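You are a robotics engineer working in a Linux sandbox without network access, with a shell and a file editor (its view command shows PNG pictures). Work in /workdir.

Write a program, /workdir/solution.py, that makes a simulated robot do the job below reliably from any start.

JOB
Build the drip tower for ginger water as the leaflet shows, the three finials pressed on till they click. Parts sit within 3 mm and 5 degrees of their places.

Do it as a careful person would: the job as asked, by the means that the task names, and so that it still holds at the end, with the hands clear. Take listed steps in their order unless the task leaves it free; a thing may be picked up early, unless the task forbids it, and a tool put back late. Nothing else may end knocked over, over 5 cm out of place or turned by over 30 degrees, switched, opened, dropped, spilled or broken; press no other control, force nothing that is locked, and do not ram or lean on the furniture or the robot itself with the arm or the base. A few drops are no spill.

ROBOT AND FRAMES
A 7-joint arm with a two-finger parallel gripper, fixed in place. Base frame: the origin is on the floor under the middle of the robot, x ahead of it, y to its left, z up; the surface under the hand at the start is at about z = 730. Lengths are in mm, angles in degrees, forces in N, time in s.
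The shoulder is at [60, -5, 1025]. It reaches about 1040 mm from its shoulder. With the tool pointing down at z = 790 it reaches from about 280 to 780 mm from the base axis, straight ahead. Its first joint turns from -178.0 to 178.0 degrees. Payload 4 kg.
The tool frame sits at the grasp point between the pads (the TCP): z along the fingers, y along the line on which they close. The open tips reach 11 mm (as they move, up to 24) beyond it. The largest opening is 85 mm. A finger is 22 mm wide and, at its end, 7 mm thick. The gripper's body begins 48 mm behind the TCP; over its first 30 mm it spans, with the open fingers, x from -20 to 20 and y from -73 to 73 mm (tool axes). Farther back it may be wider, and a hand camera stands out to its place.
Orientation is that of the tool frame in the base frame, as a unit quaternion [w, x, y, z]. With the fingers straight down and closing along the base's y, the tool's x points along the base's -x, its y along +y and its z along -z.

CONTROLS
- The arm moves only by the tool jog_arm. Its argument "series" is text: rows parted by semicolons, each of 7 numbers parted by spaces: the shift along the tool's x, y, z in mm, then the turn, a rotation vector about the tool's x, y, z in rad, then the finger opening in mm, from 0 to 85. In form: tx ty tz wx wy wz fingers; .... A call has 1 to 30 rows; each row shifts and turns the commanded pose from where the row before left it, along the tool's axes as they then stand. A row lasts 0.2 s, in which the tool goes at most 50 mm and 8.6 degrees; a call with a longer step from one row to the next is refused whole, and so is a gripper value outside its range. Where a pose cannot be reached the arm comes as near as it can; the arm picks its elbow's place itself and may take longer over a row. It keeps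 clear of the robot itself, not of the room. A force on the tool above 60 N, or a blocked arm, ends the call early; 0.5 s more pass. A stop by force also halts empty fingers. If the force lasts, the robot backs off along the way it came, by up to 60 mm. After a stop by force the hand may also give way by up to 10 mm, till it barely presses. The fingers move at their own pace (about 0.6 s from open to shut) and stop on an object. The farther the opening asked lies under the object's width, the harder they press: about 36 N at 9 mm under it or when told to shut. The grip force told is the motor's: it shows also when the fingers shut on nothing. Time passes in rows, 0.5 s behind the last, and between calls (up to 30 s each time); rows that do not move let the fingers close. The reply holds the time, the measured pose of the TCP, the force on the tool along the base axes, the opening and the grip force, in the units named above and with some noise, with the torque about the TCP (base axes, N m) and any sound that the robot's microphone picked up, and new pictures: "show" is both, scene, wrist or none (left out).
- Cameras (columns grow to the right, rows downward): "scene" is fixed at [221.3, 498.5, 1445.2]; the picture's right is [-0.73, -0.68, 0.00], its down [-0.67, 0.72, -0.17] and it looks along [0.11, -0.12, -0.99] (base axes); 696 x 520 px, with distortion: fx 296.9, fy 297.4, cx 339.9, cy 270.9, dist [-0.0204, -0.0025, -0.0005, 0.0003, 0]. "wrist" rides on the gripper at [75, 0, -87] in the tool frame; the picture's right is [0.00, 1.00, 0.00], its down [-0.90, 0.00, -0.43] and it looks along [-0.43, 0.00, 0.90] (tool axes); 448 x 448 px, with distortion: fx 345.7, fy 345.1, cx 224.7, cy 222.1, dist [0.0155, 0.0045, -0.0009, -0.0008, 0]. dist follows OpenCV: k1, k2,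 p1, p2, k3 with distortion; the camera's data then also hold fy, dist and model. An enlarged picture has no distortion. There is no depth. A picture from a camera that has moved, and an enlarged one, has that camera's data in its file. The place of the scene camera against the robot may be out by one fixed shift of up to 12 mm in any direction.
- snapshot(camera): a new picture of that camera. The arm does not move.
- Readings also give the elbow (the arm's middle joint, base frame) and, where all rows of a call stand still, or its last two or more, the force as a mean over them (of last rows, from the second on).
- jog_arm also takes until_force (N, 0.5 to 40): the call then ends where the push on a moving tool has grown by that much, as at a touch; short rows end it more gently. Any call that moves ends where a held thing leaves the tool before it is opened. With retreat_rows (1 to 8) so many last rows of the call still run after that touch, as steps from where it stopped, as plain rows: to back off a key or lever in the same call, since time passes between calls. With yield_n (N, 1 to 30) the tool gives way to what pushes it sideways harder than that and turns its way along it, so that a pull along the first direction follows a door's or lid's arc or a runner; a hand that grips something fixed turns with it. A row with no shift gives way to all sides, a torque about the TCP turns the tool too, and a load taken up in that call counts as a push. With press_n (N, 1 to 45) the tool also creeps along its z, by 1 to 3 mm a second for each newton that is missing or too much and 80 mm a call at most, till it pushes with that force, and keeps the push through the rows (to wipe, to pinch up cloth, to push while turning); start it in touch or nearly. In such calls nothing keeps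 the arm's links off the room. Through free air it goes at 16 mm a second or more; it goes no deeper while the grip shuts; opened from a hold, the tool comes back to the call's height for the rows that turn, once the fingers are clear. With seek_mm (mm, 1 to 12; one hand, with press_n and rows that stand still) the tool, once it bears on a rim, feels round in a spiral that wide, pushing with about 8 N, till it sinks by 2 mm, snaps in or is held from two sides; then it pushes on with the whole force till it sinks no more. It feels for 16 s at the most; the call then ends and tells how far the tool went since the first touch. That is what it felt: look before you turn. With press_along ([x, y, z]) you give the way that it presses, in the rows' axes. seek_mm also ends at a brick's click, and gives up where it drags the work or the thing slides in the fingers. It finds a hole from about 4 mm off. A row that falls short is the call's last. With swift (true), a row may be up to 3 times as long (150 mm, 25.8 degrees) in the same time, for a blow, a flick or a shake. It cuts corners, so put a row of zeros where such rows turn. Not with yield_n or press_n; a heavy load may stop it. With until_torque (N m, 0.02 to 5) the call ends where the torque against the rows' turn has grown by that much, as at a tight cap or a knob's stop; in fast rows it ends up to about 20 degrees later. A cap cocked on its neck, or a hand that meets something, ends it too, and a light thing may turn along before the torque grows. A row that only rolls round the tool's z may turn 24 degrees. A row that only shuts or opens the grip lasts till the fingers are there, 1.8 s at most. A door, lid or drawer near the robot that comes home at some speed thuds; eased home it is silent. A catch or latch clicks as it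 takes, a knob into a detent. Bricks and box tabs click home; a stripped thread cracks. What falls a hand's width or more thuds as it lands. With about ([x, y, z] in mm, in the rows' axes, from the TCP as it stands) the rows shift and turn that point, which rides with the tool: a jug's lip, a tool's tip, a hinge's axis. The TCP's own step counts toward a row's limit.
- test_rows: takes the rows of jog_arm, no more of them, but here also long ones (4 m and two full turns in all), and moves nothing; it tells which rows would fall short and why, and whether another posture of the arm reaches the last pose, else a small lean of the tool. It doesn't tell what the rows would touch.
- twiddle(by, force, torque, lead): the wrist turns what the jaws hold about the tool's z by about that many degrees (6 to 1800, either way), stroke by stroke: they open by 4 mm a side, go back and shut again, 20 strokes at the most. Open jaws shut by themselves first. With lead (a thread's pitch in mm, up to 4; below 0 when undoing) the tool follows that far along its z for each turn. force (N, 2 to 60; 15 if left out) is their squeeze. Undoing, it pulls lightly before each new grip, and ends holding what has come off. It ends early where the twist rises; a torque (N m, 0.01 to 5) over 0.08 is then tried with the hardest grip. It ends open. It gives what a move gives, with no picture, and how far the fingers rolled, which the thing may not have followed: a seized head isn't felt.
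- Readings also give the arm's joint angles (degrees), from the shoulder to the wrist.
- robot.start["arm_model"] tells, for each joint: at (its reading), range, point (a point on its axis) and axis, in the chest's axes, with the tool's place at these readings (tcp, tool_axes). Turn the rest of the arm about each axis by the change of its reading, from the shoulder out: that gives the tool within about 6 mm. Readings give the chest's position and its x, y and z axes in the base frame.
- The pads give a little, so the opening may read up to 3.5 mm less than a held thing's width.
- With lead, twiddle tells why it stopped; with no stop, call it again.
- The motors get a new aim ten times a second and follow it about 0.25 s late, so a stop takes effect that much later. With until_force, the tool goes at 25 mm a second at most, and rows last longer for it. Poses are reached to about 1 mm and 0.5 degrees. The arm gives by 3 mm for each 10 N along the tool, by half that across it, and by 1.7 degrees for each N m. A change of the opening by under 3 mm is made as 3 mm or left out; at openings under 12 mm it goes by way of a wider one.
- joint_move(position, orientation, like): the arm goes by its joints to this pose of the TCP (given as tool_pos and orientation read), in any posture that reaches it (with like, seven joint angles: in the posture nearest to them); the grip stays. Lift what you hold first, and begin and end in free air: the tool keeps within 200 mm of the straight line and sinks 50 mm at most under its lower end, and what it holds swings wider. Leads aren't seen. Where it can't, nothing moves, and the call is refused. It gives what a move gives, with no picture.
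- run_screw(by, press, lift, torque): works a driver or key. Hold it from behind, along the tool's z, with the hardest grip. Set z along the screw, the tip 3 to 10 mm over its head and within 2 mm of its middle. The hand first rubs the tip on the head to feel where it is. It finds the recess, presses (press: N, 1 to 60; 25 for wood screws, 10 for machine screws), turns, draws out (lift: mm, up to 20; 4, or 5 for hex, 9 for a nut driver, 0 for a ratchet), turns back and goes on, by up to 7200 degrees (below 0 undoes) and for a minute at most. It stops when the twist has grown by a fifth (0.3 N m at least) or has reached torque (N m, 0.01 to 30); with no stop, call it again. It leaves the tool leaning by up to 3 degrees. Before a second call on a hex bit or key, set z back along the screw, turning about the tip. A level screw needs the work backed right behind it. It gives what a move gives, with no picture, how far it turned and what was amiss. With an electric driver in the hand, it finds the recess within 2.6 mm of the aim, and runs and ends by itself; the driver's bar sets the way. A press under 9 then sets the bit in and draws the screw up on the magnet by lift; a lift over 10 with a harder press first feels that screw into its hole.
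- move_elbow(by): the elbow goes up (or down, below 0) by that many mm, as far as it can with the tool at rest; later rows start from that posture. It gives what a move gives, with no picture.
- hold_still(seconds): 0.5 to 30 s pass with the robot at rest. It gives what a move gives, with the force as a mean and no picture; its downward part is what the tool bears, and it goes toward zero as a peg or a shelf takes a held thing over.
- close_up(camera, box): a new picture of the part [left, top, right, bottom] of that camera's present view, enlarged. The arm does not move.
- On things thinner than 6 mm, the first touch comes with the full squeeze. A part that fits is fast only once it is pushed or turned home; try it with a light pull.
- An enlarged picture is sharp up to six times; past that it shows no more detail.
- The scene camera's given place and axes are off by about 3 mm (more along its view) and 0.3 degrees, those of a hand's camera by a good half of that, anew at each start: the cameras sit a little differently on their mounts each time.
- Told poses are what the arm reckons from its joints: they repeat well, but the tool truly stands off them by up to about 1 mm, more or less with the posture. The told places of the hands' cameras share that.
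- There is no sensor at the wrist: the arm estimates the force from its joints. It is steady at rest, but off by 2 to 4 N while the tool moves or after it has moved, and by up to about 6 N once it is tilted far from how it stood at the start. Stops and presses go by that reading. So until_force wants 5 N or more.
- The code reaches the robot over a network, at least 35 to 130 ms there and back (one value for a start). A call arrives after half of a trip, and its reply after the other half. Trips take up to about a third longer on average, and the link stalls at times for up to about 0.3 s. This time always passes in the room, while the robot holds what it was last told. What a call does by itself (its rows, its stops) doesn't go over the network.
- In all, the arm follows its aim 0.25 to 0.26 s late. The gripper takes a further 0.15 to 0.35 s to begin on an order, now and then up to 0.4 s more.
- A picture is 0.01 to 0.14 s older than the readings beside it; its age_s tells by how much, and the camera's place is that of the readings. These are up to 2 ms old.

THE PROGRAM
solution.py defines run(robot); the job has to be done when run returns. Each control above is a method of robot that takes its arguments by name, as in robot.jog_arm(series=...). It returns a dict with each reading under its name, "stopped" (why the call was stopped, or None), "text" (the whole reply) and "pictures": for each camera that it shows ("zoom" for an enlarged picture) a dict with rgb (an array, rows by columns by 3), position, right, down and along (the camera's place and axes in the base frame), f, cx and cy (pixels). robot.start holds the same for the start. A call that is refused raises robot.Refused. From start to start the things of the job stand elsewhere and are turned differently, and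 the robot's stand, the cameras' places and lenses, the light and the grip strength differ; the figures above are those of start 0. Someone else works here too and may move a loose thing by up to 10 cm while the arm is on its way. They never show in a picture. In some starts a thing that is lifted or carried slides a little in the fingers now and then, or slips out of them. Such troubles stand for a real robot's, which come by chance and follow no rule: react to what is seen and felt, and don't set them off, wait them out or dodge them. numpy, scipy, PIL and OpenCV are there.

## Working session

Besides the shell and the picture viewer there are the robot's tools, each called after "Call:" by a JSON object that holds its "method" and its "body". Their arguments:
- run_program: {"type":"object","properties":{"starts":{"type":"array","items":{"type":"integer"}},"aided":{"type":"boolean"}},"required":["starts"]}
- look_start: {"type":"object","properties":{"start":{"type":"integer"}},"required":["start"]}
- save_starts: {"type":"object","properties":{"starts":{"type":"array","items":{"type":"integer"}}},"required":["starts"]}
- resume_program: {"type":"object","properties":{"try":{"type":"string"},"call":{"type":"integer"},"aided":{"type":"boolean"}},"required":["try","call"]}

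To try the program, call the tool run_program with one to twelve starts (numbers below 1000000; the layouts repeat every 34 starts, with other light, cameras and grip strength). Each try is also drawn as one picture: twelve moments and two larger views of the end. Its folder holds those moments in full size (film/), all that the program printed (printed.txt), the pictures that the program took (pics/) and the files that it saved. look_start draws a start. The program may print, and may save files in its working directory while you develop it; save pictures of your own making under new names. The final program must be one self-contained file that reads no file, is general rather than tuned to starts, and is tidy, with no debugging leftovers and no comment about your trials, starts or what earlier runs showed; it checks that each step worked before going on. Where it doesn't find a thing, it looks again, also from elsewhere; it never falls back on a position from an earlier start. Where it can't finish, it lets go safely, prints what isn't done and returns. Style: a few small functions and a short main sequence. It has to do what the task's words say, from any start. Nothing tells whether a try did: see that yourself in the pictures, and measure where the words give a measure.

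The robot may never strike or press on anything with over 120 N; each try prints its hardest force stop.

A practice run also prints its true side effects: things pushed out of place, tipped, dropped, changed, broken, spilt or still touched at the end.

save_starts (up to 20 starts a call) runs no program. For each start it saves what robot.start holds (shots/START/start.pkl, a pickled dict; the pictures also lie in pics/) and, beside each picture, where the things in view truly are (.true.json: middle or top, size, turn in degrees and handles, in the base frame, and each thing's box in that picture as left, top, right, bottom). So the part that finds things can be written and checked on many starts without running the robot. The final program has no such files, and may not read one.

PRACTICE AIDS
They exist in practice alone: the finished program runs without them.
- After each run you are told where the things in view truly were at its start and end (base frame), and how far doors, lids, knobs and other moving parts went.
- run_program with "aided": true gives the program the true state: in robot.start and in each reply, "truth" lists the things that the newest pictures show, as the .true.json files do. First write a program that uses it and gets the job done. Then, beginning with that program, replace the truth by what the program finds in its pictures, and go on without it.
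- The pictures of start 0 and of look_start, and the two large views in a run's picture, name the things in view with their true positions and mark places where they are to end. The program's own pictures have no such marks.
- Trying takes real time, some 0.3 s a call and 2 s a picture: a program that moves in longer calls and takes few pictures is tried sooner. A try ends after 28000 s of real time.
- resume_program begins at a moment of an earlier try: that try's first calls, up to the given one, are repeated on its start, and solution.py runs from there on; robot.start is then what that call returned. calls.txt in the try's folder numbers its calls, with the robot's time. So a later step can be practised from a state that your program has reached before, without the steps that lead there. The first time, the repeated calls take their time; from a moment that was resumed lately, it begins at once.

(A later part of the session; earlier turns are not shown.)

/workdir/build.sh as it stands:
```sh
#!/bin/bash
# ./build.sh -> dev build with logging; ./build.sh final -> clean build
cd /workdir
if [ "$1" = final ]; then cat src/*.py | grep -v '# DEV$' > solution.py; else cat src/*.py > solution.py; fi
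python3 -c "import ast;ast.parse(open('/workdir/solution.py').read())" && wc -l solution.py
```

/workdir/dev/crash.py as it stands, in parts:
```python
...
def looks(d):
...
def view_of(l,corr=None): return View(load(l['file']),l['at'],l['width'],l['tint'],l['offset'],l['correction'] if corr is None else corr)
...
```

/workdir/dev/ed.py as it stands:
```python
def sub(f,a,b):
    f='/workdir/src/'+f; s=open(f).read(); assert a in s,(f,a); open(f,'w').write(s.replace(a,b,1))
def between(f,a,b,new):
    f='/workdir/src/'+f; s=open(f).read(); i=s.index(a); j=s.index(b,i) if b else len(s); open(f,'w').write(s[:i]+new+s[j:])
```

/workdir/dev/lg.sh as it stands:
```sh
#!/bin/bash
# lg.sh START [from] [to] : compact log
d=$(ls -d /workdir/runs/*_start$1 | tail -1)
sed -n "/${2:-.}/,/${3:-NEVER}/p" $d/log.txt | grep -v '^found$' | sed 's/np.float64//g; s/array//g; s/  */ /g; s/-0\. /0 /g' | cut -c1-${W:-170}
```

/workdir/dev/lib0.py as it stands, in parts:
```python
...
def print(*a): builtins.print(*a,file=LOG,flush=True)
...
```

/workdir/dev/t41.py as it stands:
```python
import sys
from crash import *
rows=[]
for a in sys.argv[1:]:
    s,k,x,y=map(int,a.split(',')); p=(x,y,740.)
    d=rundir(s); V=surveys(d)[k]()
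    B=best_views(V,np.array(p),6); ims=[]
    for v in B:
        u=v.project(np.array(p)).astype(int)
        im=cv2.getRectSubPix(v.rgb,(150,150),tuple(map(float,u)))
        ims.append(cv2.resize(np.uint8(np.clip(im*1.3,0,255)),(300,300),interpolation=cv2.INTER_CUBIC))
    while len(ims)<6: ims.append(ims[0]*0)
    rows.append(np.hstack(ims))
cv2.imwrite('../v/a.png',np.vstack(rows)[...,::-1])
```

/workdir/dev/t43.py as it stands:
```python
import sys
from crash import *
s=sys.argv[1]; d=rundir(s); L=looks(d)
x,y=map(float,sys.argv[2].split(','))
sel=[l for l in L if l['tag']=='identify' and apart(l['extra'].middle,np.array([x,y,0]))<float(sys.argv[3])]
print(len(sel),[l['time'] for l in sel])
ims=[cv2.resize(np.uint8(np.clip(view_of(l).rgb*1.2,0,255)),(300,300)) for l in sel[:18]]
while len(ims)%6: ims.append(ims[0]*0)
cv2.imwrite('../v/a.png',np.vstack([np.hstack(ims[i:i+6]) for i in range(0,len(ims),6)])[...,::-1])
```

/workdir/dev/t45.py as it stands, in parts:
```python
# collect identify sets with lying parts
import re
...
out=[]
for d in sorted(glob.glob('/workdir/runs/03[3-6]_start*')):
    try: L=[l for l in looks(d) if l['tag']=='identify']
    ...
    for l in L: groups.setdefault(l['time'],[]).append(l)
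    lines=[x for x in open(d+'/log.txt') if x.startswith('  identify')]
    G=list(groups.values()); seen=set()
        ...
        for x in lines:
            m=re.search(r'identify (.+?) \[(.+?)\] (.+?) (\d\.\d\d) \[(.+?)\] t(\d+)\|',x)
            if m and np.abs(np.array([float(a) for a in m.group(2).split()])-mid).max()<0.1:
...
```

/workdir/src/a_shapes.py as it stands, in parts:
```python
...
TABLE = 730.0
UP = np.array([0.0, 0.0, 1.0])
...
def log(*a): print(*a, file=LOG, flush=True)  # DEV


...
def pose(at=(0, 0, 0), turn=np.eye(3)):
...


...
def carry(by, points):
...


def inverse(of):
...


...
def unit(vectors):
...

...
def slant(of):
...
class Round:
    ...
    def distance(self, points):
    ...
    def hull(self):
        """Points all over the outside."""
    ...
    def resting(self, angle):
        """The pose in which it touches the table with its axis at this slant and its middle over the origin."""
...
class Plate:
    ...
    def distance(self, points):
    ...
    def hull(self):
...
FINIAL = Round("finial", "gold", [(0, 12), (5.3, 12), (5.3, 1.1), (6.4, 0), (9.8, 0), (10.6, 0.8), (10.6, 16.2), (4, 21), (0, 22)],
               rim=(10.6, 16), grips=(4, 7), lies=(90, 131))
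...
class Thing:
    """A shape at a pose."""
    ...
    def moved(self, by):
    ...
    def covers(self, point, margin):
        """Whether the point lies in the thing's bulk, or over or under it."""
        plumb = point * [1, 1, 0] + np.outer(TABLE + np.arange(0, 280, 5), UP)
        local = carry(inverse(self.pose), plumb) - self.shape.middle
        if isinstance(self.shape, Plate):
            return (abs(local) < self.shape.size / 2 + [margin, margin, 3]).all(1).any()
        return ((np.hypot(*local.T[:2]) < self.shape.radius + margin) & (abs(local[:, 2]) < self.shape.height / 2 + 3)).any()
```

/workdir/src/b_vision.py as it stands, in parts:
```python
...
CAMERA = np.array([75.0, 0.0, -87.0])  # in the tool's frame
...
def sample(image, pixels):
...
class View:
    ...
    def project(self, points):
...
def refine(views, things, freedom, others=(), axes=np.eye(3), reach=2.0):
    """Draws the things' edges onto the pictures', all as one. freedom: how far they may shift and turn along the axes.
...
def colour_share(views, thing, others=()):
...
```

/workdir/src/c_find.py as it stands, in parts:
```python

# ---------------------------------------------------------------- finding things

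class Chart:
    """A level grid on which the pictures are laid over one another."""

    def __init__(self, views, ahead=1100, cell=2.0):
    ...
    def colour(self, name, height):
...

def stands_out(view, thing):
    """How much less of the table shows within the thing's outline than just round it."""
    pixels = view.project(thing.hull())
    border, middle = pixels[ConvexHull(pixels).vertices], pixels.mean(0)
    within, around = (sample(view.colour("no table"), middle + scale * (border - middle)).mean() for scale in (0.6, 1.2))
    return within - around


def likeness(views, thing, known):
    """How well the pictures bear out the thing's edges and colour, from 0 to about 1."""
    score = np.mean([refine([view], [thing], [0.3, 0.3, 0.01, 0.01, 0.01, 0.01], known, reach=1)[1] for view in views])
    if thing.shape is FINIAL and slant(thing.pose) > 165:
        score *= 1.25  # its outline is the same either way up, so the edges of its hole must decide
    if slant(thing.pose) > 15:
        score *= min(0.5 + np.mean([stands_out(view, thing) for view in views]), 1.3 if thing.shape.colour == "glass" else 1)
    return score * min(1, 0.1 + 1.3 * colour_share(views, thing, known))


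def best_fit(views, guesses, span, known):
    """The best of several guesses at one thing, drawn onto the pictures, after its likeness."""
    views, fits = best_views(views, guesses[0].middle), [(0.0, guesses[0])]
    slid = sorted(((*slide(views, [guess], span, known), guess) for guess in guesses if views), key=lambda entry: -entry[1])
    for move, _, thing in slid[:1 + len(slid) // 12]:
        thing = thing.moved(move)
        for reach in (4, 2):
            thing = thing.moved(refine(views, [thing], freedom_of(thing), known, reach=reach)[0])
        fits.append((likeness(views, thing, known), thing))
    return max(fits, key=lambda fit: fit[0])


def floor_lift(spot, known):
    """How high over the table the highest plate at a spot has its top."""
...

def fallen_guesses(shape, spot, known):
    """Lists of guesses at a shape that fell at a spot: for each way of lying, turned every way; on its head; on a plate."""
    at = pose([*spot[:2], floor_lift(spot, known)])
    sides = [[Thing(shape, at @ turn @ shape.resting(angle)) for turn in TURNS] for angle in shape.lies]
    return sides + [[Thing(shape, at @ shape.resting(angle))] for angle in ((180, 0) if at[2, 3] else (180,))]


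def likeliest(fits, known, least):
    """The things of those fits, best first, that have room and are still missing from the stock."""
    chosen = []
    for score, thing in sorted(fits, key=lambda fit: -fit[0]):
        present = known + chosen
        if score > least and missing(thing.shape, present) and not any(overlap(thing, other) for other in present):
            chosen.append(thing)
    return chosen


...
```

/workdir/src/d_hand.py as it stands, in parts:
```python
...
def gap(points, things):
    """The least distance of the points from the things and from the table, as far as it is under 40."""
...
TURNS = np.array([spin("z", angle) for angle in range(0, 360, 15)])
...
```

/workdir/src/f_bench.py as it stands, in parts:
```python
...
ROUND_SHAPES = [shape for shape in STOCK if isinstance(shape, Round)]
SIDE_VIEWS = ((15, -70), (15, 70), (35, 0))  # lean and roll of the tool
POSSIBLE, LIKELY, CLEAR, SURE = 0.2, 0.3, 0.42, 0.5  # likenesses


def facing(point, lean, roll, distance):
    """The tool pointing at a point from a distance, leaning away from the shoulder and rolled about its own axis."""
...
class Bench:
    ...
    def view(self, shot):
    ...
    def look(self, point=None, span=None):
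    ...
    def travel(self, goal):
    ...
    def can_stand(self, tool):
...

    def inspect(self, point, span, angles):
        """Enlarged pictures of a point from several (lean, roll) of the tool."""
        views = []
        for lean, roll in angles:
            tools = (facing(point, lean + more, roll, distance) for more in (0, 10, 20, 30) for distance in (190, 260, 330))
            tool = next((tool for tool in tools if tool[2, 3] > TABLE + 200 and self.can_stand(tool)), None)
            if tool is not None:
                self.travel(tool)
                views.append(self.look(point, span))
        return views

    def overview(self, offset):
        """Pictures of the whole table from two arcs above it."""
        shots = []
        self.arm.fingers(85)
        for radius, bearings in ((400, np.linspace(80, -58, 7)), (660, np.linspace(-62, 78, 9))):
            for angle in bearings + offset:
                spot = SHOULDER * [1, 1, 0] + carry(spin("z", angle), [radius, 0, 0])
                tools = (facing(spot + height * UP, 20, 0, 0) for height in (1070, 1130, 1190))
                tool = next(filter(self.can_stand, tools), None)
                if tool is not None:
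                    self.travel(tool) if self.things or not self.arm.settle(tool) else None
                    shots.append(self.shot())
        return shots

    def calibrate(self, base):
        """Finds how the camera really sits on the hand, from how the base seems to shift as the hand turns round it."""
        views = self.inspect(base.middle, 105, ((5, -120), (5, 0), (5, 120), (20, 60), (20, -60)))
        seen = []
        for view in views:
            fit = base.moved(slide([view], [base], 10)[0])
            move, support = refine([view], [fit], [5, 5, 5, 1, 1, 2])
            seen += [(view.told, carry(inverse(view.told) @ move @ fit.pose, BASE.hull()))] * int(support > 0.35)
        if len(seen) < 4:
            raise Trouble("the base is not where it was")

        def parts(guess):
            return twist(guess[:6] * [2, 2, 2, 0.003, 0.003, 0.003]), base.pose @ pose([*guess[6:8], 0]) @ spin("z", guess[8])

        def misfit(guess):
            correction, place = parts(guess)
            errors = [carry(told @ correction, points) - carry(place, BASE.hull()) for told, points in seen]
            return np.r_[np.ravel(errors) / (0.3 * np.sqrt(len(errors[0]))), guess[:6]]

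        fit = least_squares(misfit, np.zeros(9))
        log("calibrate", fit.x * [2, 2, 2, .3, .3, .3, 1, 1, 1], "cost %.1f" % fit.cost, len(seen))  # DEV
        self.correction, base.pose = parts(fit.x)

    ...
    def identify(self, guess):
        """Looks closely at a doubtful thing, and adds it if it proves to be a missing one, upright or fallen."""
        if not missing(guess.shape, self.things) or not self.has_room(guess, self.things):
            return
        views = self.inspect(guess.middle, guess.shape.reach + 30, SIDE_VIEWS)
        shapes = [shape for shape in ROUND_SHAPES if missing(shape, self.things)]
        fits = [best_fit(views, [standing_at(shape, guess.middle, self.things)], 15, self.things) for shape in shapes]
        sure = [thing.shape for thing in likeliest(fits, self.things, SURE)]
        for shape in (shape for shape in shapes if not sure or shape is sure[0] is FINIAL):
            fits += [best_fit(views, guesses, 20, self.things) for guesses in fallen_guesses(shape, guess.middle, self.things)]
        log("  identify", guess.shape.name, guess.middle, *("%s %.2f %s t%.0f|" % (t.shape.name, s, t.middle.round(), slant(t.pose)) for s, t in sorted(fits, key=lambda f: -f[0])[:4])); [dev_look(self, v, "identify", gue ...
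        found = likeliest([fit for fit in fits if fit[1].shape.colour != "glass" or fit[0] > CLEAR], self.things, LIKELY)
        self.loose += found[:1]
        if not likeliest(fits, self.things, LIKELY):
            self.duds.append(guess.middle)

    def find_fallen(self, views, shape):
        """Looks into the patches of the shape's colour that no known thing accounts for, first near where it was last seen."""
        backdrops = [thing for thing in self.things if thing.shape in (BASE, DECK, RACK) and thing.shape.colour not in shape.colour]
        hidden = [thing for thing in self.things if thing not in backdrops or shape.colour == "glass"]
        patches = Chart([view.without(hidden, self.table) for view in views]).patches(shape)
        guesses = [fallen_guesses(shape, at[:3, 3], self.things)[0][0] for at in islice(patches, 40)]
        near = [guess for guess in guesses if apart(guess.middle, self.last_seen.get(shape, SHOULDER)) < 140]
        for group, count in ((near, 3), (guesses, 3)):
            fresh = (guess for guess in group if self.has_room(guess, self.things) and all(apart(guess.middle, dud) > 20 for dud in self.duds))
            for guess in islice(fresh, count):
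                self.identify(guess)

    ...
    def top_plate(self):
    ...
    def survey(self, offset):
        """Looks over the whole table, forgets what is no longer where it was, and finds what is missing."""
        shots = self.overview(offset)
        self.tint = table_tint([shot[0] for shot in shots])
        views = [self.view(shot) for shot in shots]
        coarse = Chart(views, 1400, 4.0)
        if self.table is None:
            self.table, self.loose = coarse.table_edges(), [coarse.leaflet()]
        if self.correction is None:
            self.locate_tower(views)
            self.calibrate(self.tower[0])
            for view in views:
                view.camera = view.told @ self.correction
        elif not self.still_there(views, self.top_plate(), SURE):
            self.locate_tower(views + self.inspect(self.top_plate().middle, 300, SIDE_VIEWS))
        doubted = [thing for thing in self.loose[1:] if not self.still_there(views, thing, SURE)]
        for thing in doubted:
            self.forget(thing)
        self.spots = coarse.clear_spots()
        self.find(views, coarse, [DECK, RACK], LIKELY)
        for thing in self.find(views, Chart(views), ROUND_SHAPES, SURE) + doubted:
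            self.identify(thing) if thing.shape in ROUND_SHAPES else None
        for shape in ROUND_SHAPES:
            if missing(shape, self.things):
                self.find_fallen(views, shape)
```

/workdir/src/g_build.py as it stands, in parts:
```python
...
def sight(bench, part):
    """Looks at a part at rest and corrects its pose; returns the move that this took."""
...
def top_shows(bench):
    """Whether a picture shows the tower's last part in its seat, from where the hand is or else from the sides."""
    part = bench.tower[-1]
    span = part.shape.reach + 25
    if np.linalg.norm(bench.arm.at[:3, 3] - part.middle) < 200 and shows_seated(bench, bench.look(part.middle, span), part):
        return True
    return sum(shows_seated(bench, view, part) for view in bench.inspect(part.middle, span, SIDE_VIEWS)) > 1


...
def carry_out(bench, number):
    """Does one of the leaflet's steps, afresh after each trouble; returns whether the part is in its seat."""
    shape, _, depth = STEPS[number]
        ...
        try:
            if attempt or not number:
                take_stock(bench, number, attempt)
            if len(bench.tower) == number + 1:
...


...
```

View /workdir/v/a.png

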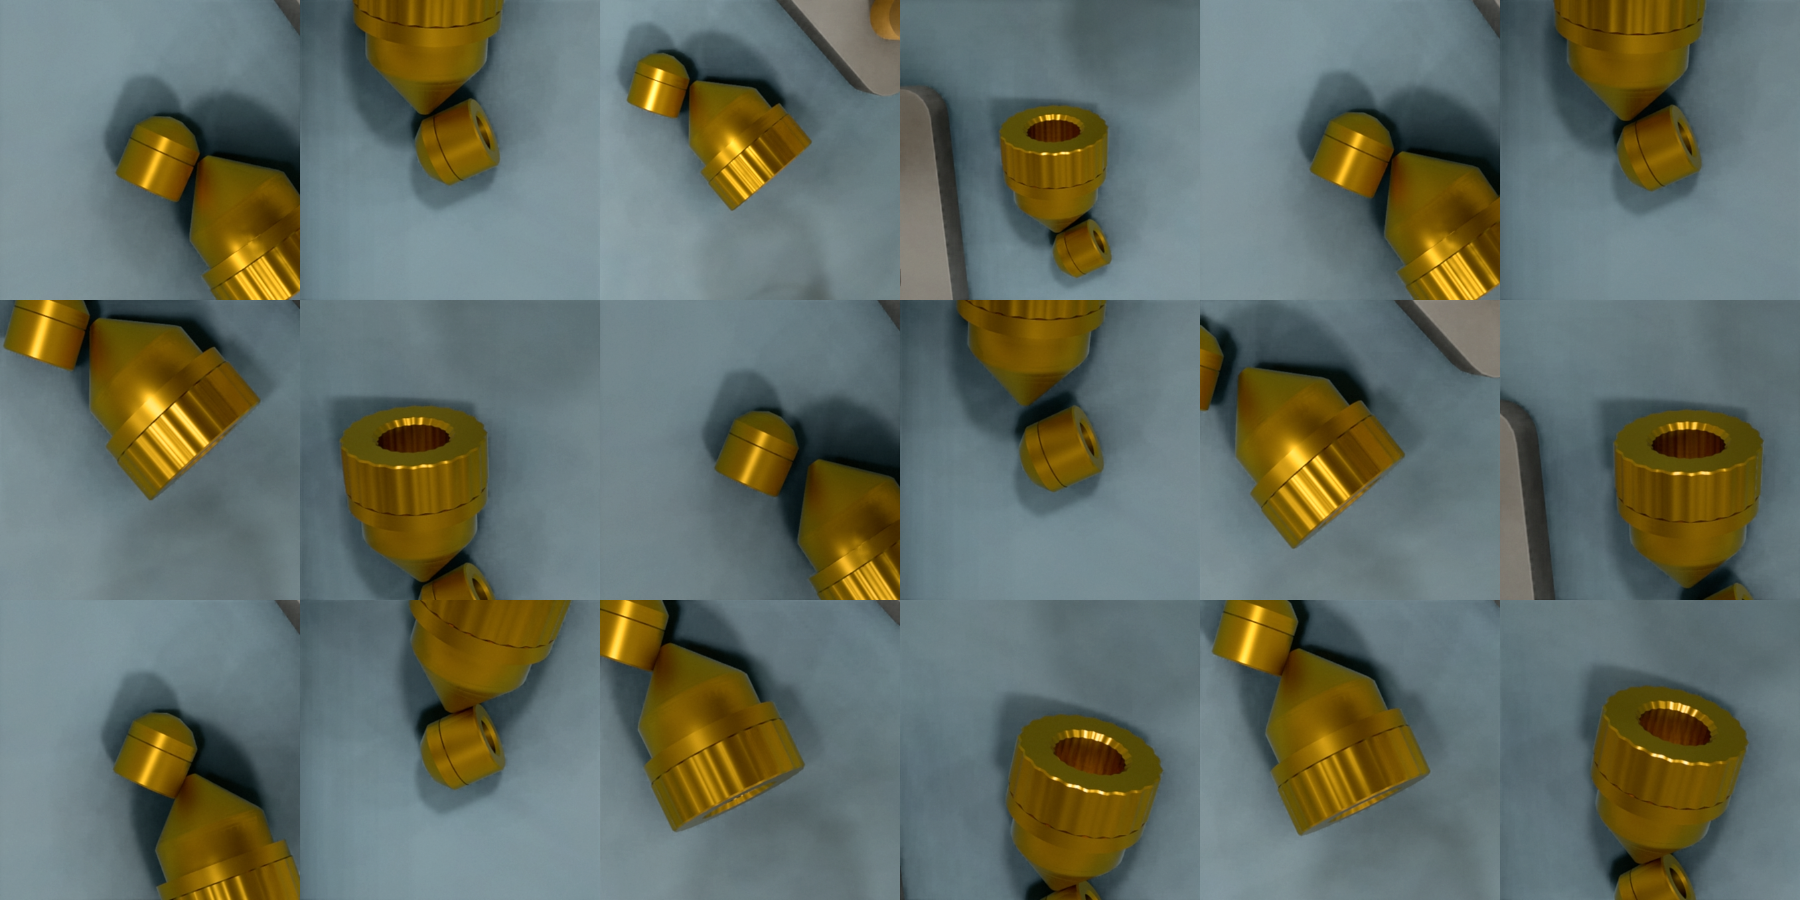

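```bash
cd /workdir && cp -r src src_bak5 && cd dev && cat > e50.py <<'EOF'
from ed import *
between('a_shapes.py','        plumb = point * [1, 1, 0]',None,'''        plumb = point * [1, 1, 0] + np.outer(TABLE + np.arange(0, 280, 2), UP)
        if isinstance(self.shape, Round):
            return self.distance(plumb).min() < margin + 1
        local = carry(inverse(self.pose), plumb) - self.shape.middle
        return (abs(local) < self.shape.size / 2 + [margin, margin, 1]).all(1).any()
''')
between('c_find.py','def stands_out','def best_fit','''def stands_out(view, thing):
    """How much more of the thing's colour, or less of the table's, shows within its outline than just round it."""
    pixels = view.project(thing.hull())
    border, middle = pixels[ConvexHull(pixels).vertices], pixels.mean(0)
    layers = [view.colour("no table"), view.colour(thing.shape.colour)][:1 if thing.shape.colour == "glass" else 2]
    within, around = (np.array([sample(layer, middle + scale * (border - middle)).mean() for layer in layers]) for scale in (0.6, 1.2))
    return (within - around).max()


def likeness(views, thing, known):
    """How well the pictures bear out the thing's edges and colour, from 0 to about 1."""
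    score = np.mean([refine([view], [thing], [0.3, 0.3, 0.01, 0.01, 0.01, 0.01], known, reach=1)[1] for view in views])
    if thing.shape is FINIAL and slant(thing.pose) > 165:
        score *= 1.25  # its outline is the same either way up, so the edges of its hole must decide
    if slant(thing.pose) > 15:
        contrast = np.mean([stands_out(view, thing) for view in views])
        score *= min(2.5 * contrast, 1.4) if thing.shape.colour == "glass" else min(0.5 + contrast, 1)
    return score * min(1, 0.1 + 1.3 * colour_share(views, thing, known))


''')
between('c_find.py','def fallen_guesses','def likeliest','''def fallen_at(shape, spot, angle, known):
    """The shape with its axis at this slant, on the table or on the plate at a spot. Glass does not show against a plate."""
    lift = 0 if shape.colour == "glass" else floor_lift(spot, known)
    return Thing(shape, pose([*spot[:2], lift]) @ shape.resting(angle))


def turned(thing, turns):
    return [thing.moved(pose(thing.middle) @ turn @ pose(-thing.middle)) for turn in turns]


def fallen_fits(views, shape, spot, known):
    """Fits of a shape that fell at a spot: on its head, upright on a plate, and in each way of lying, turned every way.

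    A lying part has much the same outline after a quarter or a half turn, so those are tried once more.
    """
    ends = (180, 0) if floor_lift(spot, known) else (180,)
    fits = [best_fit(views, [fallen_at(shape, spot, angle, known)], 20, known) for angle in ends]
    for angle in shape.lies:
        fits.append(best_fit(views, turned(fallen_at(shape, spot, angle, known), TURNS), 20, known))
        fits += [best_fit(views, [guess], 14, known) for guess in turned(fits[-1][1], TURNS[6::6]) if fits[-1][0] > POSSIBLE]
    return fits


''')
sub('f_bench.py','''SIDE_VIEWS = ((15, -70), (15, 70), (35, 0))  # lean and roll of the tool
POSSIBLE, LIKELY, CLEAR, SURE = 0.2, 0.3, 0.42, 0.5  # likenesses
''','''SIDE_VIEWS = ((15, -70), (15, 70), (35, 0), (0, 0), (-5, -45), (-5, 45), (0, -100), (0, 100))  # lean and roll of the tool
''')
sub('c_find.py','''# ---------------------------------------------------------------- finding things
''','''# ---------------------------------------------------------------- finding things

POSSIBLE, LIKELY, CLEAR, SURE = 0.2, 0.3, 0.4, 0.5  # likenesses

''')
between('f_bench.py','    def inspect','    def overview','''    def can_see(self, tool, point, blockers):
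        way = unit(carry(tool, CAMERA) - point)
        return tool[2, 3] > TABLE + 200 and gap(point + np.outer(np.arange(25, 280, 5), way), blockers) > 10

    def inspect(self, point, span, angles=SIDE_VIEWS, count=3, blockers=()):
        """Enlarged pictures of a point, from the first few (lean, roll) of the tool that have room and a free sight."""
        views = []
        for lean, roll in angles:
            tools = (facing(point, lean + more, roll, distance) for more in (0, 10, 20, 30) for distance in (190, 260, 330))
            tool = next((tool for tool in tools if self.can_see(tool, point, blockers) and self.can_stand(tool)), None)
            if tool is not None and len(views) < count:
                self.travel(tool)
                views.append(self.look(point, span))
        return views

''')
sub('f_bench.py','((5, -120), (5, 0), (5, 120), (20, 60), (20, -60)))','((5, -120), (5, 0), (5, 120), (20, 60), (20, -60)), 5)')
sub('f_bench.py','self.inspect(self.top_plate().middle, 300, SIDE_VIEWS)','self.inspect(self.top_plate().middle, 300)')
sub('g_build.py','bench.inspect(part.middle, span, SIDE_VIEWS)','bench.inspect(part.middle, span)')
sub('f_bench.py','guess.shape.reach + 30, SIDE_VIEWS)','guess.shape.reach + 30, blockers=self.tower)')
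sub('f_bench.py','fits += [best_fit(views, guesses, 20, self.things) for guesses in fallen_guesses(shape, guess.middle, self.things)]','fits += fallen_fits(views, shape, guess.middle, self.things)')
between('f_bench.py','        found = likeliest([fit for fit in fits if fit[1].shape.colour','    def find_fallen','''        found = likeliest([max(fits, key=lambda fit: fit[0])], self.things, CLEAR)
        self.loose += found
        self.duds += [guess.middle] * (not found)

''')
sub('f_bench.py','fallen_guesses(shape, at[:3, 3], self.things)[0][0]','fallen_at(shape, at[:3, 3], shape.lies[0], self.things)')
sub('g_build.py','''        try:
            if attempt or not number:''','''        bench.duds = bench.duds if attempt % 4 else []
        try:
            if attempt or not number:''')
EOF
python3 e50.py && cd .. && ./build.sh && grep -n "fallen_guesses\|SIDE_VIEWS" src/*.py
```

```text
1624 solution.py
src/f_bench.py:6:SIDE_VIEWS = ((15, -70), (15, 70), (35, 0), (0, 0), (-5, -45), (-5, 45), (0, -100), (0, 100))  # lean and roll of the tool
src/f_bench.py:101:    def inspect(self, point, span, angles=SIDE_VIEWS, count=3, blockers=()):
```

```bash
cd /workdir/dev && cat > t47.py <<'EOF'
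# replay identify offline
import re
from crash import *
part=int(sys.argv[1])
class B(Bench):
    def __init__(s): pass
    def inspect(s,*a,**k): return s.V
    def has_room(s,*a): return True
import data
data.dev_look=lambda *a:None
LINES=[]
data.log=lambda *a:LINES.append(' '.join(map(str,a)))
k=0
for d in sorted(glob.glob('/workdir/runs/03[3-6]_start*')):
    L=[l for l in looks(d) if l['tag']=='identify']
    groups={}
    for l in L: groups.setdefault(l['time'],[]).append(l)
    lines=[x for x in open(d+'/log.txt') if x.startswith('  identify')]
    seen=set()
    for g in groups.values():
        mid=g[0]['extra'].middle
        for x in lines:
            m=re.search(r'identify (.+?) \[(.+?)\] (.+?) (\d\.\d\d) \[(.+?)\] t(\d+)\|',x)
            if m and np.abs(np.array([float(a) for a in m.group(2).split()])-mid).max()<0.1:
                n,s,p,t=m.group(3),float(m.group(4)),np.array([float(a) for a in m.group(5).split()]),int(m.group(6))
                key=(n,tuple((p/15).round()))
                if (0.22<s<0.5 or (s>0.5 and t>15)) and key not in seen:
                    seen.add(key); k+=1
                    if k%2==part:
                        b=B(); b.V=[view_of(l) for l in g]; b.tower=g[0]['tower']; b.loose=list(g[0]['loose']); b.bumps=[]; b.duds=[]
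                        n0=len(b.loose); t0=time.time(); LINES.clear(); b.identify(g[0]['extra'])
                        print(d[-11:],g[0]['time'],'OLD %s %.2f t%d'%(n,s,t),p,'NEW',re.sub(' +',' ',LINES[-1].split(']',1)[1].split('|')[0]) if LINES else None,'ADD' if len(b.loose)>n0 else '','%.0fs'%(time.time()-t0),flush=True)
                break
EOF
export OMP_NUM_THREADS=1; (timeout 560 python3 t47.py 0 > o0.txt 2>&1 &) ; timeout 560 python3 t47.py 1 > o1.txt 2>&1; sleep 5; cat o0.txt o1.txt | sort
```

```text
/035_start1 187.3 OLD dark post 0.48 t180 [479. 473. 802.] NEW  dark post 0.31 [479. 473. 836.] t0  3s
/035_start5 343.3 OLD pale post 0.78 t90 [439. 383. 739.] NEW  pale post 0.78 [439. 383. 739.] t90 ADD 3s
/035_start9 172.5 OLD funnel 0.73 t51 [179. 326. 752.] NEW  funnel 0.73 [179. 326. 752.] t51 ADD 4s
/035_start9 355.5 OLD pale post 0.69 t90 [365. 441. 738.] NEW  pale post 0.69 [365. 441. 738.] t90 ADD 3s
033_start21 978.4 OLD valve 0.56 t71 [417.  45. 750.] NEW  valve 0.56 [417. 45. 750.] t71 ADD 5s
034_start27 1351.1 OLD finial 0.67 t89 [ 401. -345.  740.] NEW None  0s
034_start27 947.3 OLD finial 0.40 t0 [ 532. -517.  741.] NEW  finial 0.79 [ 531. -515. 741.] t131 ADD 7s
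034_start27 974.3 OLD ring 0.44 t0 [ 490. -447.  739.] NEW  ring 0.44 [ 490. -447. 739.] t0 ADD 7s
034_start29 599.1 OLD ginger basket 0.69 t90 [888. 133. 757.] NEW  ginger basket 0.69 [888. 133. 757.] t90 ADD 11s
035_start18 298.5 OLD carafe 0.64 t92 [ 640. -220.  758.] NEW  carafe 0.70 [ 640. -220. 758.] t92 ADD 3s
035_start31 1196.8 OLD ring 0.43 t0 [600. 176. 739.] NEW  ring 0.43 [600. 176. 739.] t0 ADD 9s
035_start31 303.4 OLD carafe 0.88 t92 [737.  69. 759.] NEW  carafe 1.00 [737. 69. 759.] t92 ADD 3s
035_start31 627.9 OLD funnel 0.73 t51 [238. 483. 752.] NEW  funnel 0.73 [238. 483. 752.] t51 ADD 6s
036_start37 1670.1 OLD tank 0.68 t94 [307. 315. 792.] NEW  tank 0.73 [317. 310. 760.] t91  7s
036_start37 1992.6 OLD tank 0.35 t92 [309. 318. 792.] NEW  tank 0.81 [317. 311. 760.] t91  6s
036_start37 2043.7 OLD tank 0.30 t90 [687. 274. 759.] NEW  tank 0.60 [687. 263. 758.] t91 ADD 8s
036_start37 2267.1 OLD tank 0.30 t180 [728. 222. 767.] NEW  tank 0.39 [724. 223. 760.] t33  9s
036_start37 2315.3 OLD finial 0.23 t0 [356. 357. 775.] NEW  finial 0.23 [356. 357. 775.] t0  3s
036_start37 2334.6 OLD finial 0.30 t180 [558. 317. 994.] NEW  finial 0.41 [558. 317. 994.] t180  4s
036_start37 244.9 OLD tank 0.28 t42 [719. 221. 762.] NEW  tank 0.34 [719. 221. 762.] t42  7s
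036_start37 2487.8 OLD finial 0.25 t0 [728. 223. 741.] NEW  tank 0.33 [726. 224. 761.] t35  9s
036_start37 2591.4 OLD tank 0.29 t88 [363. 658. 760.] NEW  tank 0.26 [363. 658. 760.] t88  8s
036_start37 2639.1 OLD tank 0.29 t89 [425. 577. 758.] NEW  tank 0.30 [425. 577. 758.] t89  8s
036_start37 293.2 OLD tank 0.61 t39 [654. 202. 764.] NEW  tank 0.69 [654. 202. 764.] t39 ADD 5s
036_start37 744.5 OLD funnel 0.65 t51 [607. 379. 752.] NEW  funnel 0.65 [607. 379. 752.] t51 ADD 16s
036_start37 843.2 OLD funnel 0.69 t51 [513.  55. 752.] NEW  funnel 0.69 [513. 55. 752.] t51 ADD 3s
036_start40 1122.5 OLD finial 0.26 t88 [360. 577. 739.] NEW  finial 0.26 [360. 577. 739.] t88  3s
036_start40 1332.0 OLD finial 0.34 t0 [334. 267. 775.] NEW  finial 0.34 [334. 267. 775.] t0  2s
036_start46 1045.7 OLD ring 0.42 t0 [706. 212. 739.] NEW  ring 0.42 [706. 212. 739.] t0 ADD 11s
036_start46 1067.4 OLD finial 0.63 t89 [467. 211. 741.] NEW  finial 0.63 [467. 211. 741.] t89 ADD 7s
036_start46 1090.1 OLD valve 0.57 t72 [495. 194. 750.] NEW  valve 0.57 [495. 194. 750.] t72 ADD 6s
036_start46 1893.1 OLD valve 0.60 t72 [487. 184. 749.] NEW  valve 0.61 [487. 184. 749.] t72 ADD 8s
036_start46 1922.2 OLD finial 0.25 t84 [528. 522. 741.] NEW  finial 0.27 [536. 516. 740.] t88  10s
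036_start46 2028.7 OLD finial 0.26 t85 [477. 562. 741.] NEW  finial 0.27 [494. 549. 740.] t83  9s
036_start46 2260.8 OLD valve 0.62 t72 [506. 183. 750.] NEW  valve 0.63 [506. 183. 750.] t72 ADD 8s
036_start51 1589.6 OLD dark post 0.66 t87 [379. 482. 743.] NEW  dark post 0.66 [379. 482. 743.] t87 ADD 3s
036_start51 1841.7 OLD dark post 0.64 t90 [490. 286. 739.] NEW  dark post 0.64 [490. 286. 739.] t90 ADD 2s
036_start51 2091.1 OLD finial 0.67 t131 [713.   6. 742.] NEW  finial 0.67 [713. 6. 742.] t131 ADD 9s
036_start51 2330.4 OLD finial 0.59 t88 [133. 594. 739.] NEW  finial 0.59 [133. 594. 739.] t88 ADD 4s
036_start51 246.7 OLD tank 0.37 t180 [318. 153. 767.] NEW  tank 0.46 [318. 153. 767.] t180 ADD 7s
036_start51 2555.0 OLD tank 0.26 t42 [634. 138. 764.] NEW  tank 0.32 [634. 138. 764.] t42  6s
036_start51 2577.4 OLD tank 0.35 t91 [500. 222. 758.] NEW  tank 0.46 [500. 222. 758.] t91 ADD 7s
036_start51 267.4 OLD tank 0.49 t0 [485.  20. 767.] NEW  tank 0.49 [485. 20. 767.] t0 ADD 6s
036_start51 2883.7 OLD tank 0.35 t89 [516. 214. 759.] NEW  tank 0.45 [500. 222. 759.] t91 ADD 7s
036_start54 1298.1 OLD finial 0.32 t0 [308. 282. 775.] NEW  finial 0.32 [308. 282. 775.] t0  3s
036_start54 647.6 OLD funnel 0.72 t51 [402. 216. 752.] NEW  funnel 0.72 [402. 216. 752.] t51 ADD 4s
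036_start56 201.7 OLD funnel 0.68 t51 [235. 288. 752.] NEW  funnel 0.68 [235. 288. 752.] t51 ADD 10s
```

```bash
cd /workdir/dev && python3 t43.py 51 318,153 30 && cp ../v/a.png ../v/b.png && python3 t43.py 1 479,473 30 && python3 -c "
import cv2,numpy as np
a,b=cv2.imread('../v/a.png'),cv2.imread('../v/b.png'); cv2.imwrite('../v/a.png',np.vstack([b[:300],a[:300]]))"; W=250 ./lg.sh 51 . "== pale" | head -20;  W=250 ./lg.sh 1 . "== pale" | head -20
```

```text
2 [246.7, 246.7]
9 [187.3, 187.3, 187.3, 480.0, 480.0, 480.0, 739.7, 739.7, 739.7]
== carafe 1.3
base 0.56
INJECT {7, 12, 14, 18, 19} /workdir/runs/036_start51
calibrate [-0.8 1.8 -2. -0.1 -0.1 -0.1 0.8 -1.8 0. ] cost 6.3 5
found deck 0.65 [275. 596. 738.]| deck 0.64 [447. 438. 743.]| rack 0.82 [262. 357. 730.]|
found ring 0.53 [634. 141. 730.]| carafe 0.55 [133. 446. 730.]| pale post 0.51 [178. 392. 750.]| pale post 0.51 [249. 322. 750.]| ginger basket 0.57 [641. 31. 730.]| dark post 0.52 [221. 436. 742.]| dark post 0.53 [257. 401. 742.]| dark post 0.52 [29
 identify finial [ 578.6 -120.8 741. ] finial 0.64 [ 579. -120. 741.] t0| finial 0.42 [ 578. -120. 741.] t180| finial 0.30 [ 584. -121. 741.] t134| finial 0.26 [ 576. -120. 740.] t89|
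 identify lemon peel basket [819.8 -97.3 743. ] lemon peel basket 0.66 [819. -98. 743.] t0| tank 0.32 [820. -98. 767.] t0| finial 0.21 [ 805. -104. 741.] t0| cumin basket 0.07 [819. -98. 743.] t0|
 identify finial [596.2 -29.5 741. ] finial 0.56 [597. -29. 741.] t0| finial 0.42 [596. -29. 741.] t180| finial 0.30 [602. -28. 741.] t132| finial 0.26 [597. -28. 740.] t89|
 identify filter disc [ 684. -123.1 738.5] filter disc 0.71 [ 686. -124. 739.] t0| tank 0.24 [ 684. -123. 767.] t0| funnel 0.05 [ 678. -121. 758.] t0| finial 0.05 [ 681. -111. 741.] t0|
 identify finial [364. 201.8 741. ] finial 0.72 [365. 203. 741.] t0| finial 0.51 [364. 202. 741.] t180| finial 0.29 [369. 206. 740.] t129| finial 0.28 [366. 202. 740.] t89|
 identify cumin basket [436.6 128.1 743. ] cumin basket 0.67 [438. 127. 743.] t0| tank 0.37 [440. 128. 767.] t0| pale post 0.05 [419. 124. 792.] t0| funnel 0.02 [431. 129. 758.] t0|
 identify pale post [214. 356.7 811.5] pale post 0.55 [213. 357. 812.] t0| tank 0.15 [218. 373. 767.] t0| funnel 0.08 [216. 375. 764.] t0|
 identify tank [320.3 153.4 767. ] tank 0.37 [318. 153. 767.] t180| tank 0.28 [315. 153. 767.] t0| tank 0.17 [322. 155. 765.] t41| tank 0.14 [314. 149. 758.] t89|
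 identify tank [484.8 20.8 767. ] tank 0.49 [485. 20. 767.] t0| tank 0.26 [485. 20. 767.] t180| tank 0.17 [481. 21. 757.] t90| tank 0.16 [494. 36. 764.] t40|
 identify funnel [366. 834. 751.] funnel 0.06 [347. 814. 751.] t54| funnel 0.06 [347. 826. 757.] t90| funnel 0.03 [361. 844. 758.] t0| funnel 0.02 [365. 854. 758.] t180|
 identify funnel [544. 644. 751.] funnel 0.04 [556. 629. 757.] t92| funnel 0.03 [550. 628. 751.] t52| funnel 0.03 [543. 650. 758.] t0| funnel 0.02 [545. 647. 758.] t180|
 identify funnel [522. 626. 751.] funnel 0.02 [536. 639. 758.] t180| funnel 0.02 [542. 624. 757.] t89| funnel 0.02 [541. 617. 751.] t51| funnel 0.01 [509. 632. 758.] t0|
plan cost 0.5
pick carafe [133. 445.8 761. ] tilt 8 lean 8 [ 0. 0. 47.4]
== carafe 1.4
base 0.68
INJECT {4, 7, 11, 16, 18} /workdir/runs/035_start1
calibrate [ 0.7 1.7 2.1 0.1 -0.1 -0.2 -1.6 0.6 0. ] cost 7.7 5
found deck 0.75 [679. 616. 739.]| deck 0.85 [631. 399. 742.]| rack 0.84 [453. 437. 730.]|
found ring 0.63 [601. 0. 730.]| carafe 0.76 [ 821. -131. 730.]| pale post 0.59 [415. 519. 750.]| pale post 0.68 [417. 470. 750.]| pale post 0.68 [420. 420. 750.]| funnel 0.73 [474. 627. 730.]| filter disc 0.74 [684. -39. 730.]| ginger basket 0.64 [65
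 identify finial [373. -52.7 741. ] finial 0.81 [373. -53. 741.] t0| finial 0.46 [372. -52. 741.] t180| finial 0.34 [371. -53. 741.] t90| finial 0.31 [378. -54. 741.] t132|
 identify finial [ 403.5 -110.4 741. ] finial 0.82 [ 403. -110. 741.] t0| finial 0.57 [ 402. -110. 741.] t180| finial 0.35 [ 404. -110. 741.] t89| finial 0.33 [ 408. -111. 741.] t131|
 identify finial [396.8 12.8 741. ] finial 0.80 [397. 13. 741.] t0| finial 0.56 [396. 12. 741.] t180| finial 0.36 [397. 13. 741.] t89| finial 0.33 [402. 15. 741.] t131|
 identify dark post [476.2 523.1 814. ] dark post 0.71 [476. 523. 814.] t0|
 identify dark post [490.6 449.2 814. ] dark post 0.48 [479. 473. 802.] t180| dark post 0.09 [487. 453. 814.] t0| dark post 0.02 [492. 461. 739.] t89|
plan cost 1.3
pick carafe [ 821. -131.4 761. ] tilt 16 lean 16 [ 0.1 0. 47.8]
 sight 0.91 [-1.5 -1. 0. ] t0.0
 sight 0.85 [ 0. -0.3 0. ] t0.0
 sight 0.81 [-0.5 0. 0. ] t0.0
 width 55.3 58 [ 0.5 0 -0.3]
 hold #2 1.05 1.06 1.03 0.74 [0.9 0.5 0.2] [0. 0.3 0. ] foot [1.1 0.5 0.2] w 55.3
 hold #2 0.99 0.99 0.98 0.98 [-0.1 -0.5 -0.6] [0.1 0.1 0. ] foot [-0.1 -0.6 -0.5] w 55.3
 seat 0.49 [ 0.6 -0.3 0. ] drift [ 0.6 -0.3 0. ]
```

View /workdir/v/a.png

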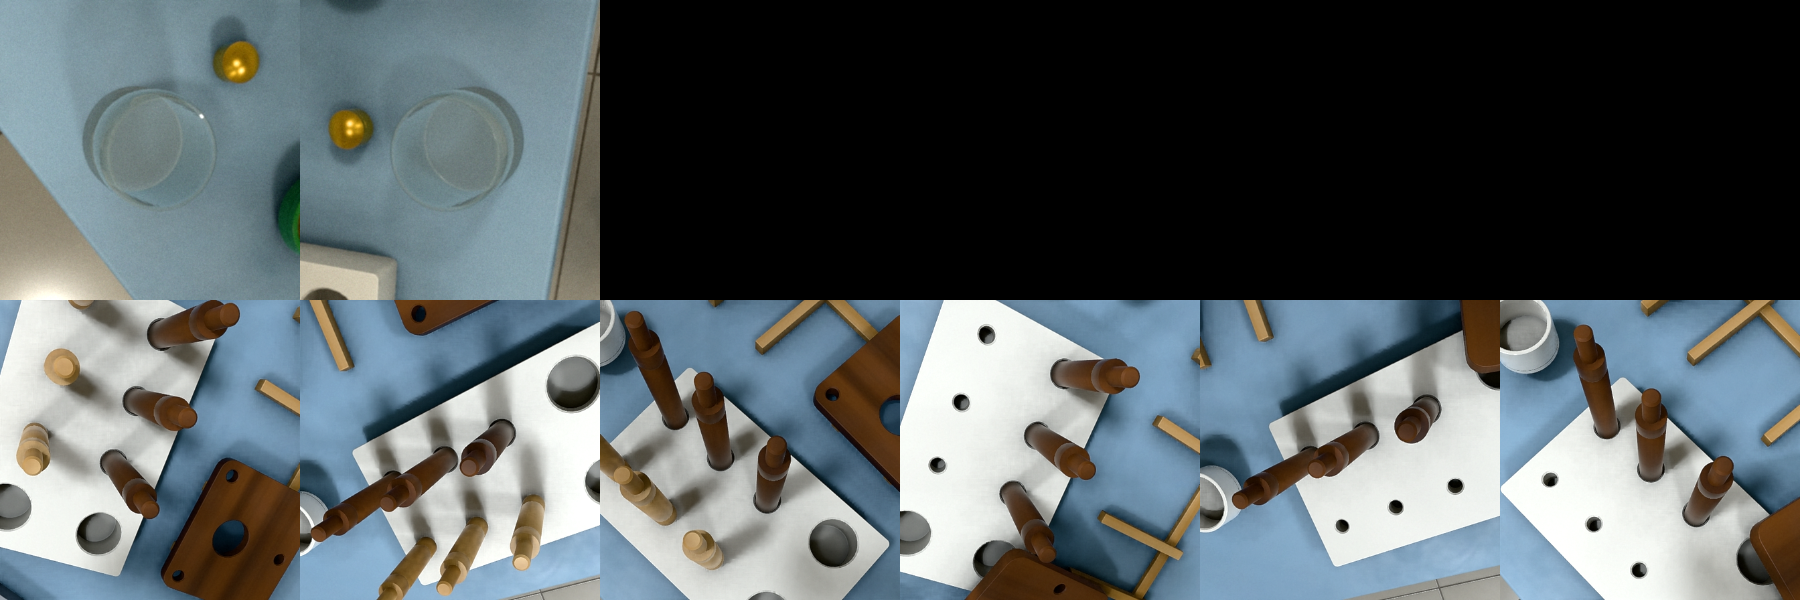

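```bash
cd /workdir/dev && W=330 ./lg.sh 51 "^found ring" "== pale" | grep -v identify | head -40;  W=250 ./lg.sh 51 "^pick carafe" "== pale" | grep -A14 TROUBLE | head -40; cat ../runs/036_start51/printed.txt; python3 t41.py 51,0,133,446 51,0,318,153 51,0,485,20
```

```text
found ring 0.53 [634. 141. 730.]| carafe 0.55 [133. 446. 730.]| pale post 0.51 [178. 392. 750.]| pale post 0.51 [249. 322. 750.]| ginger basket 0.57 [641. 31. 730.]| dark post 0.52 [221. 436. 742.]| dark post 0.53 [257. 401. 742.]| dark post 0.52 [292. 366. 742.]| finial 0.51 [ 579. -121. 730.]| valve 0.62 [605. 298. 730.]| lid 
plan cost 0.5
pick carafe [133. 445.8 761. ] tilt 8 lean 8 [ 0. 0. 47.4]
 sight 0.33 [ 0.6 -5.7 0. ] t0.0
 sight 0.42 [-0.5 -5.1 0 ] t0.0
 sight 0.36 [0.4 8.2 0. ] t0.0
TROUBLE the carafe shifted between the fingers 360.7 [133.2 433.9 776.6]
found carafe 0.55 [317. 152. 730.]| pale post 0.51 [214. 357. 750.]| funnel 0.53 [133. 446. 730.]|
plan cost 1.2
pick carafe [317. 152.2 761. ] tilt 8 lean 8 [ 0. 0. 47.4]
 sight 0.62 [ 0.4 0.7 0 ] t0.0
 sight 0.59 [-0.5 0.6 0. ] t0.0
 sight 0.50 [-0.2 1. 0. ] t0.0
 width 56.0 58 [ 0. 0.2 -1. ]
 hold #0 0.75 0.76 0.54 0.42 [ 2.3 0.4 -1.6] [0 -0.1 0 ] foot [ 2.3 0.4 -1.6] w 56.0
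 hold #2 0.64 0.64 0.64 0.64 [-0.3 0.2 0.1] [ 0. 0 0.] foot [-0.3 0.2 0.1] w 56.0
 seat 0.38 [ 0.4 -0.7 0. ] drift [ 0.4 -0.7 0. ]
 lag [ 0.1 0 -0.1]
 in [0.8 0. 0.6] [0.3, -1.4, 1.6] 
 placed 0.59 [0.3 0.1 0.1] t0.1 c1.00
== pale post 567.6
TROUBLE the carafe shifted between the fingers 360.7 [133.2 433.9 776.6]
found carafe 0.55 [317. 152. 730.]| pale post 0.51 [214. 357. 750.]| funnel 0.53 [133. 446. 730.]|
 identify dark post [221.2 436. 814. ] dark post 0.53 [222. 436. 814.] t0| tank 0.18 [236. 420. 767.] t0| pale post 0.08 [222. 436. 812.] t0| cumin basket 0.00 [215. 424. 743.] t0|
 identify finial [364.2 201.8 741. ] finial 0.72 [365. 202. 741.] t0| finial 0.51 [365. 202. 741.] t180| finial 0.29 [369. 206. 741.] t131| finial 0.27 [366. 201. 740.] t89|
 identify finial [ 578.4 -120.7 741. ] finial 0.63 [ 579. -121. 741.] t0| finial 0.42 [ 578. -120. 741.] t180| finial 0.31 [ 584. -120. 741.] t132| finial 0.24 [ 575. -120. 740.] t89|
 identify pale post [178.6 391.6 811.5] pale post 0.56 [178. 392. 811.] t0| tank 0.15 [194. 403. 767.] t0| cumin basket 0.02 [172. 379. 743.] t0|
 identify cumin basket [437.4 128.1 743. ] cumin basket 0.67 [438. 127. 743.] t0| tank 0.37 [440. 128. 767.] t0|
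 identify tank [485. 21.7 767. ] tank 0.50 [485. 20. 767.] t0| tank 0.27 [486. 20. 767.] t180| tank 0.17 [479. 21. 759.] t88| tank 0.15 [495. 37. 764.] t40|
plan cost 1.2
pick carafe [317. 152.2 761. ] tilt 8 lean 8 [ 0. 0. 47.4]
 sight 0.62 [ 0.4 0.7 0 ] t0.0
 sight 0.59 [-0.5 0.6 0. ] t0.0
 sight 0.50 [-0.2 1. 0. ] t0.0
 width 56.0 58 [ 0. 0.2 -1. ]
 hold #0 0.75 0.76 0.54 0.42 [ 2.3 0.4 -1.6] [0 -0.1 0 ] foot [ 2.3 0.4 -1.6] w 56.0
Trouble: the carafe shifted between the fingers.
Trouble: the funnel slipped out of the fingers.
Trouble: the ginger basket slipped out of the fingers.
Trouble: the dark post slipped out of the fingers.
Trouble: the fingers met something by the dark post.
Trouble: the finial slipped out of the fingers.
Trouble: the tank slipped out of the fingers.
Trouble: no tank is to be seen.
Trouble: no tank is to be seen.
Trouble: no tank is to be seen.
Not done: still to be set are: tank, lid.
```

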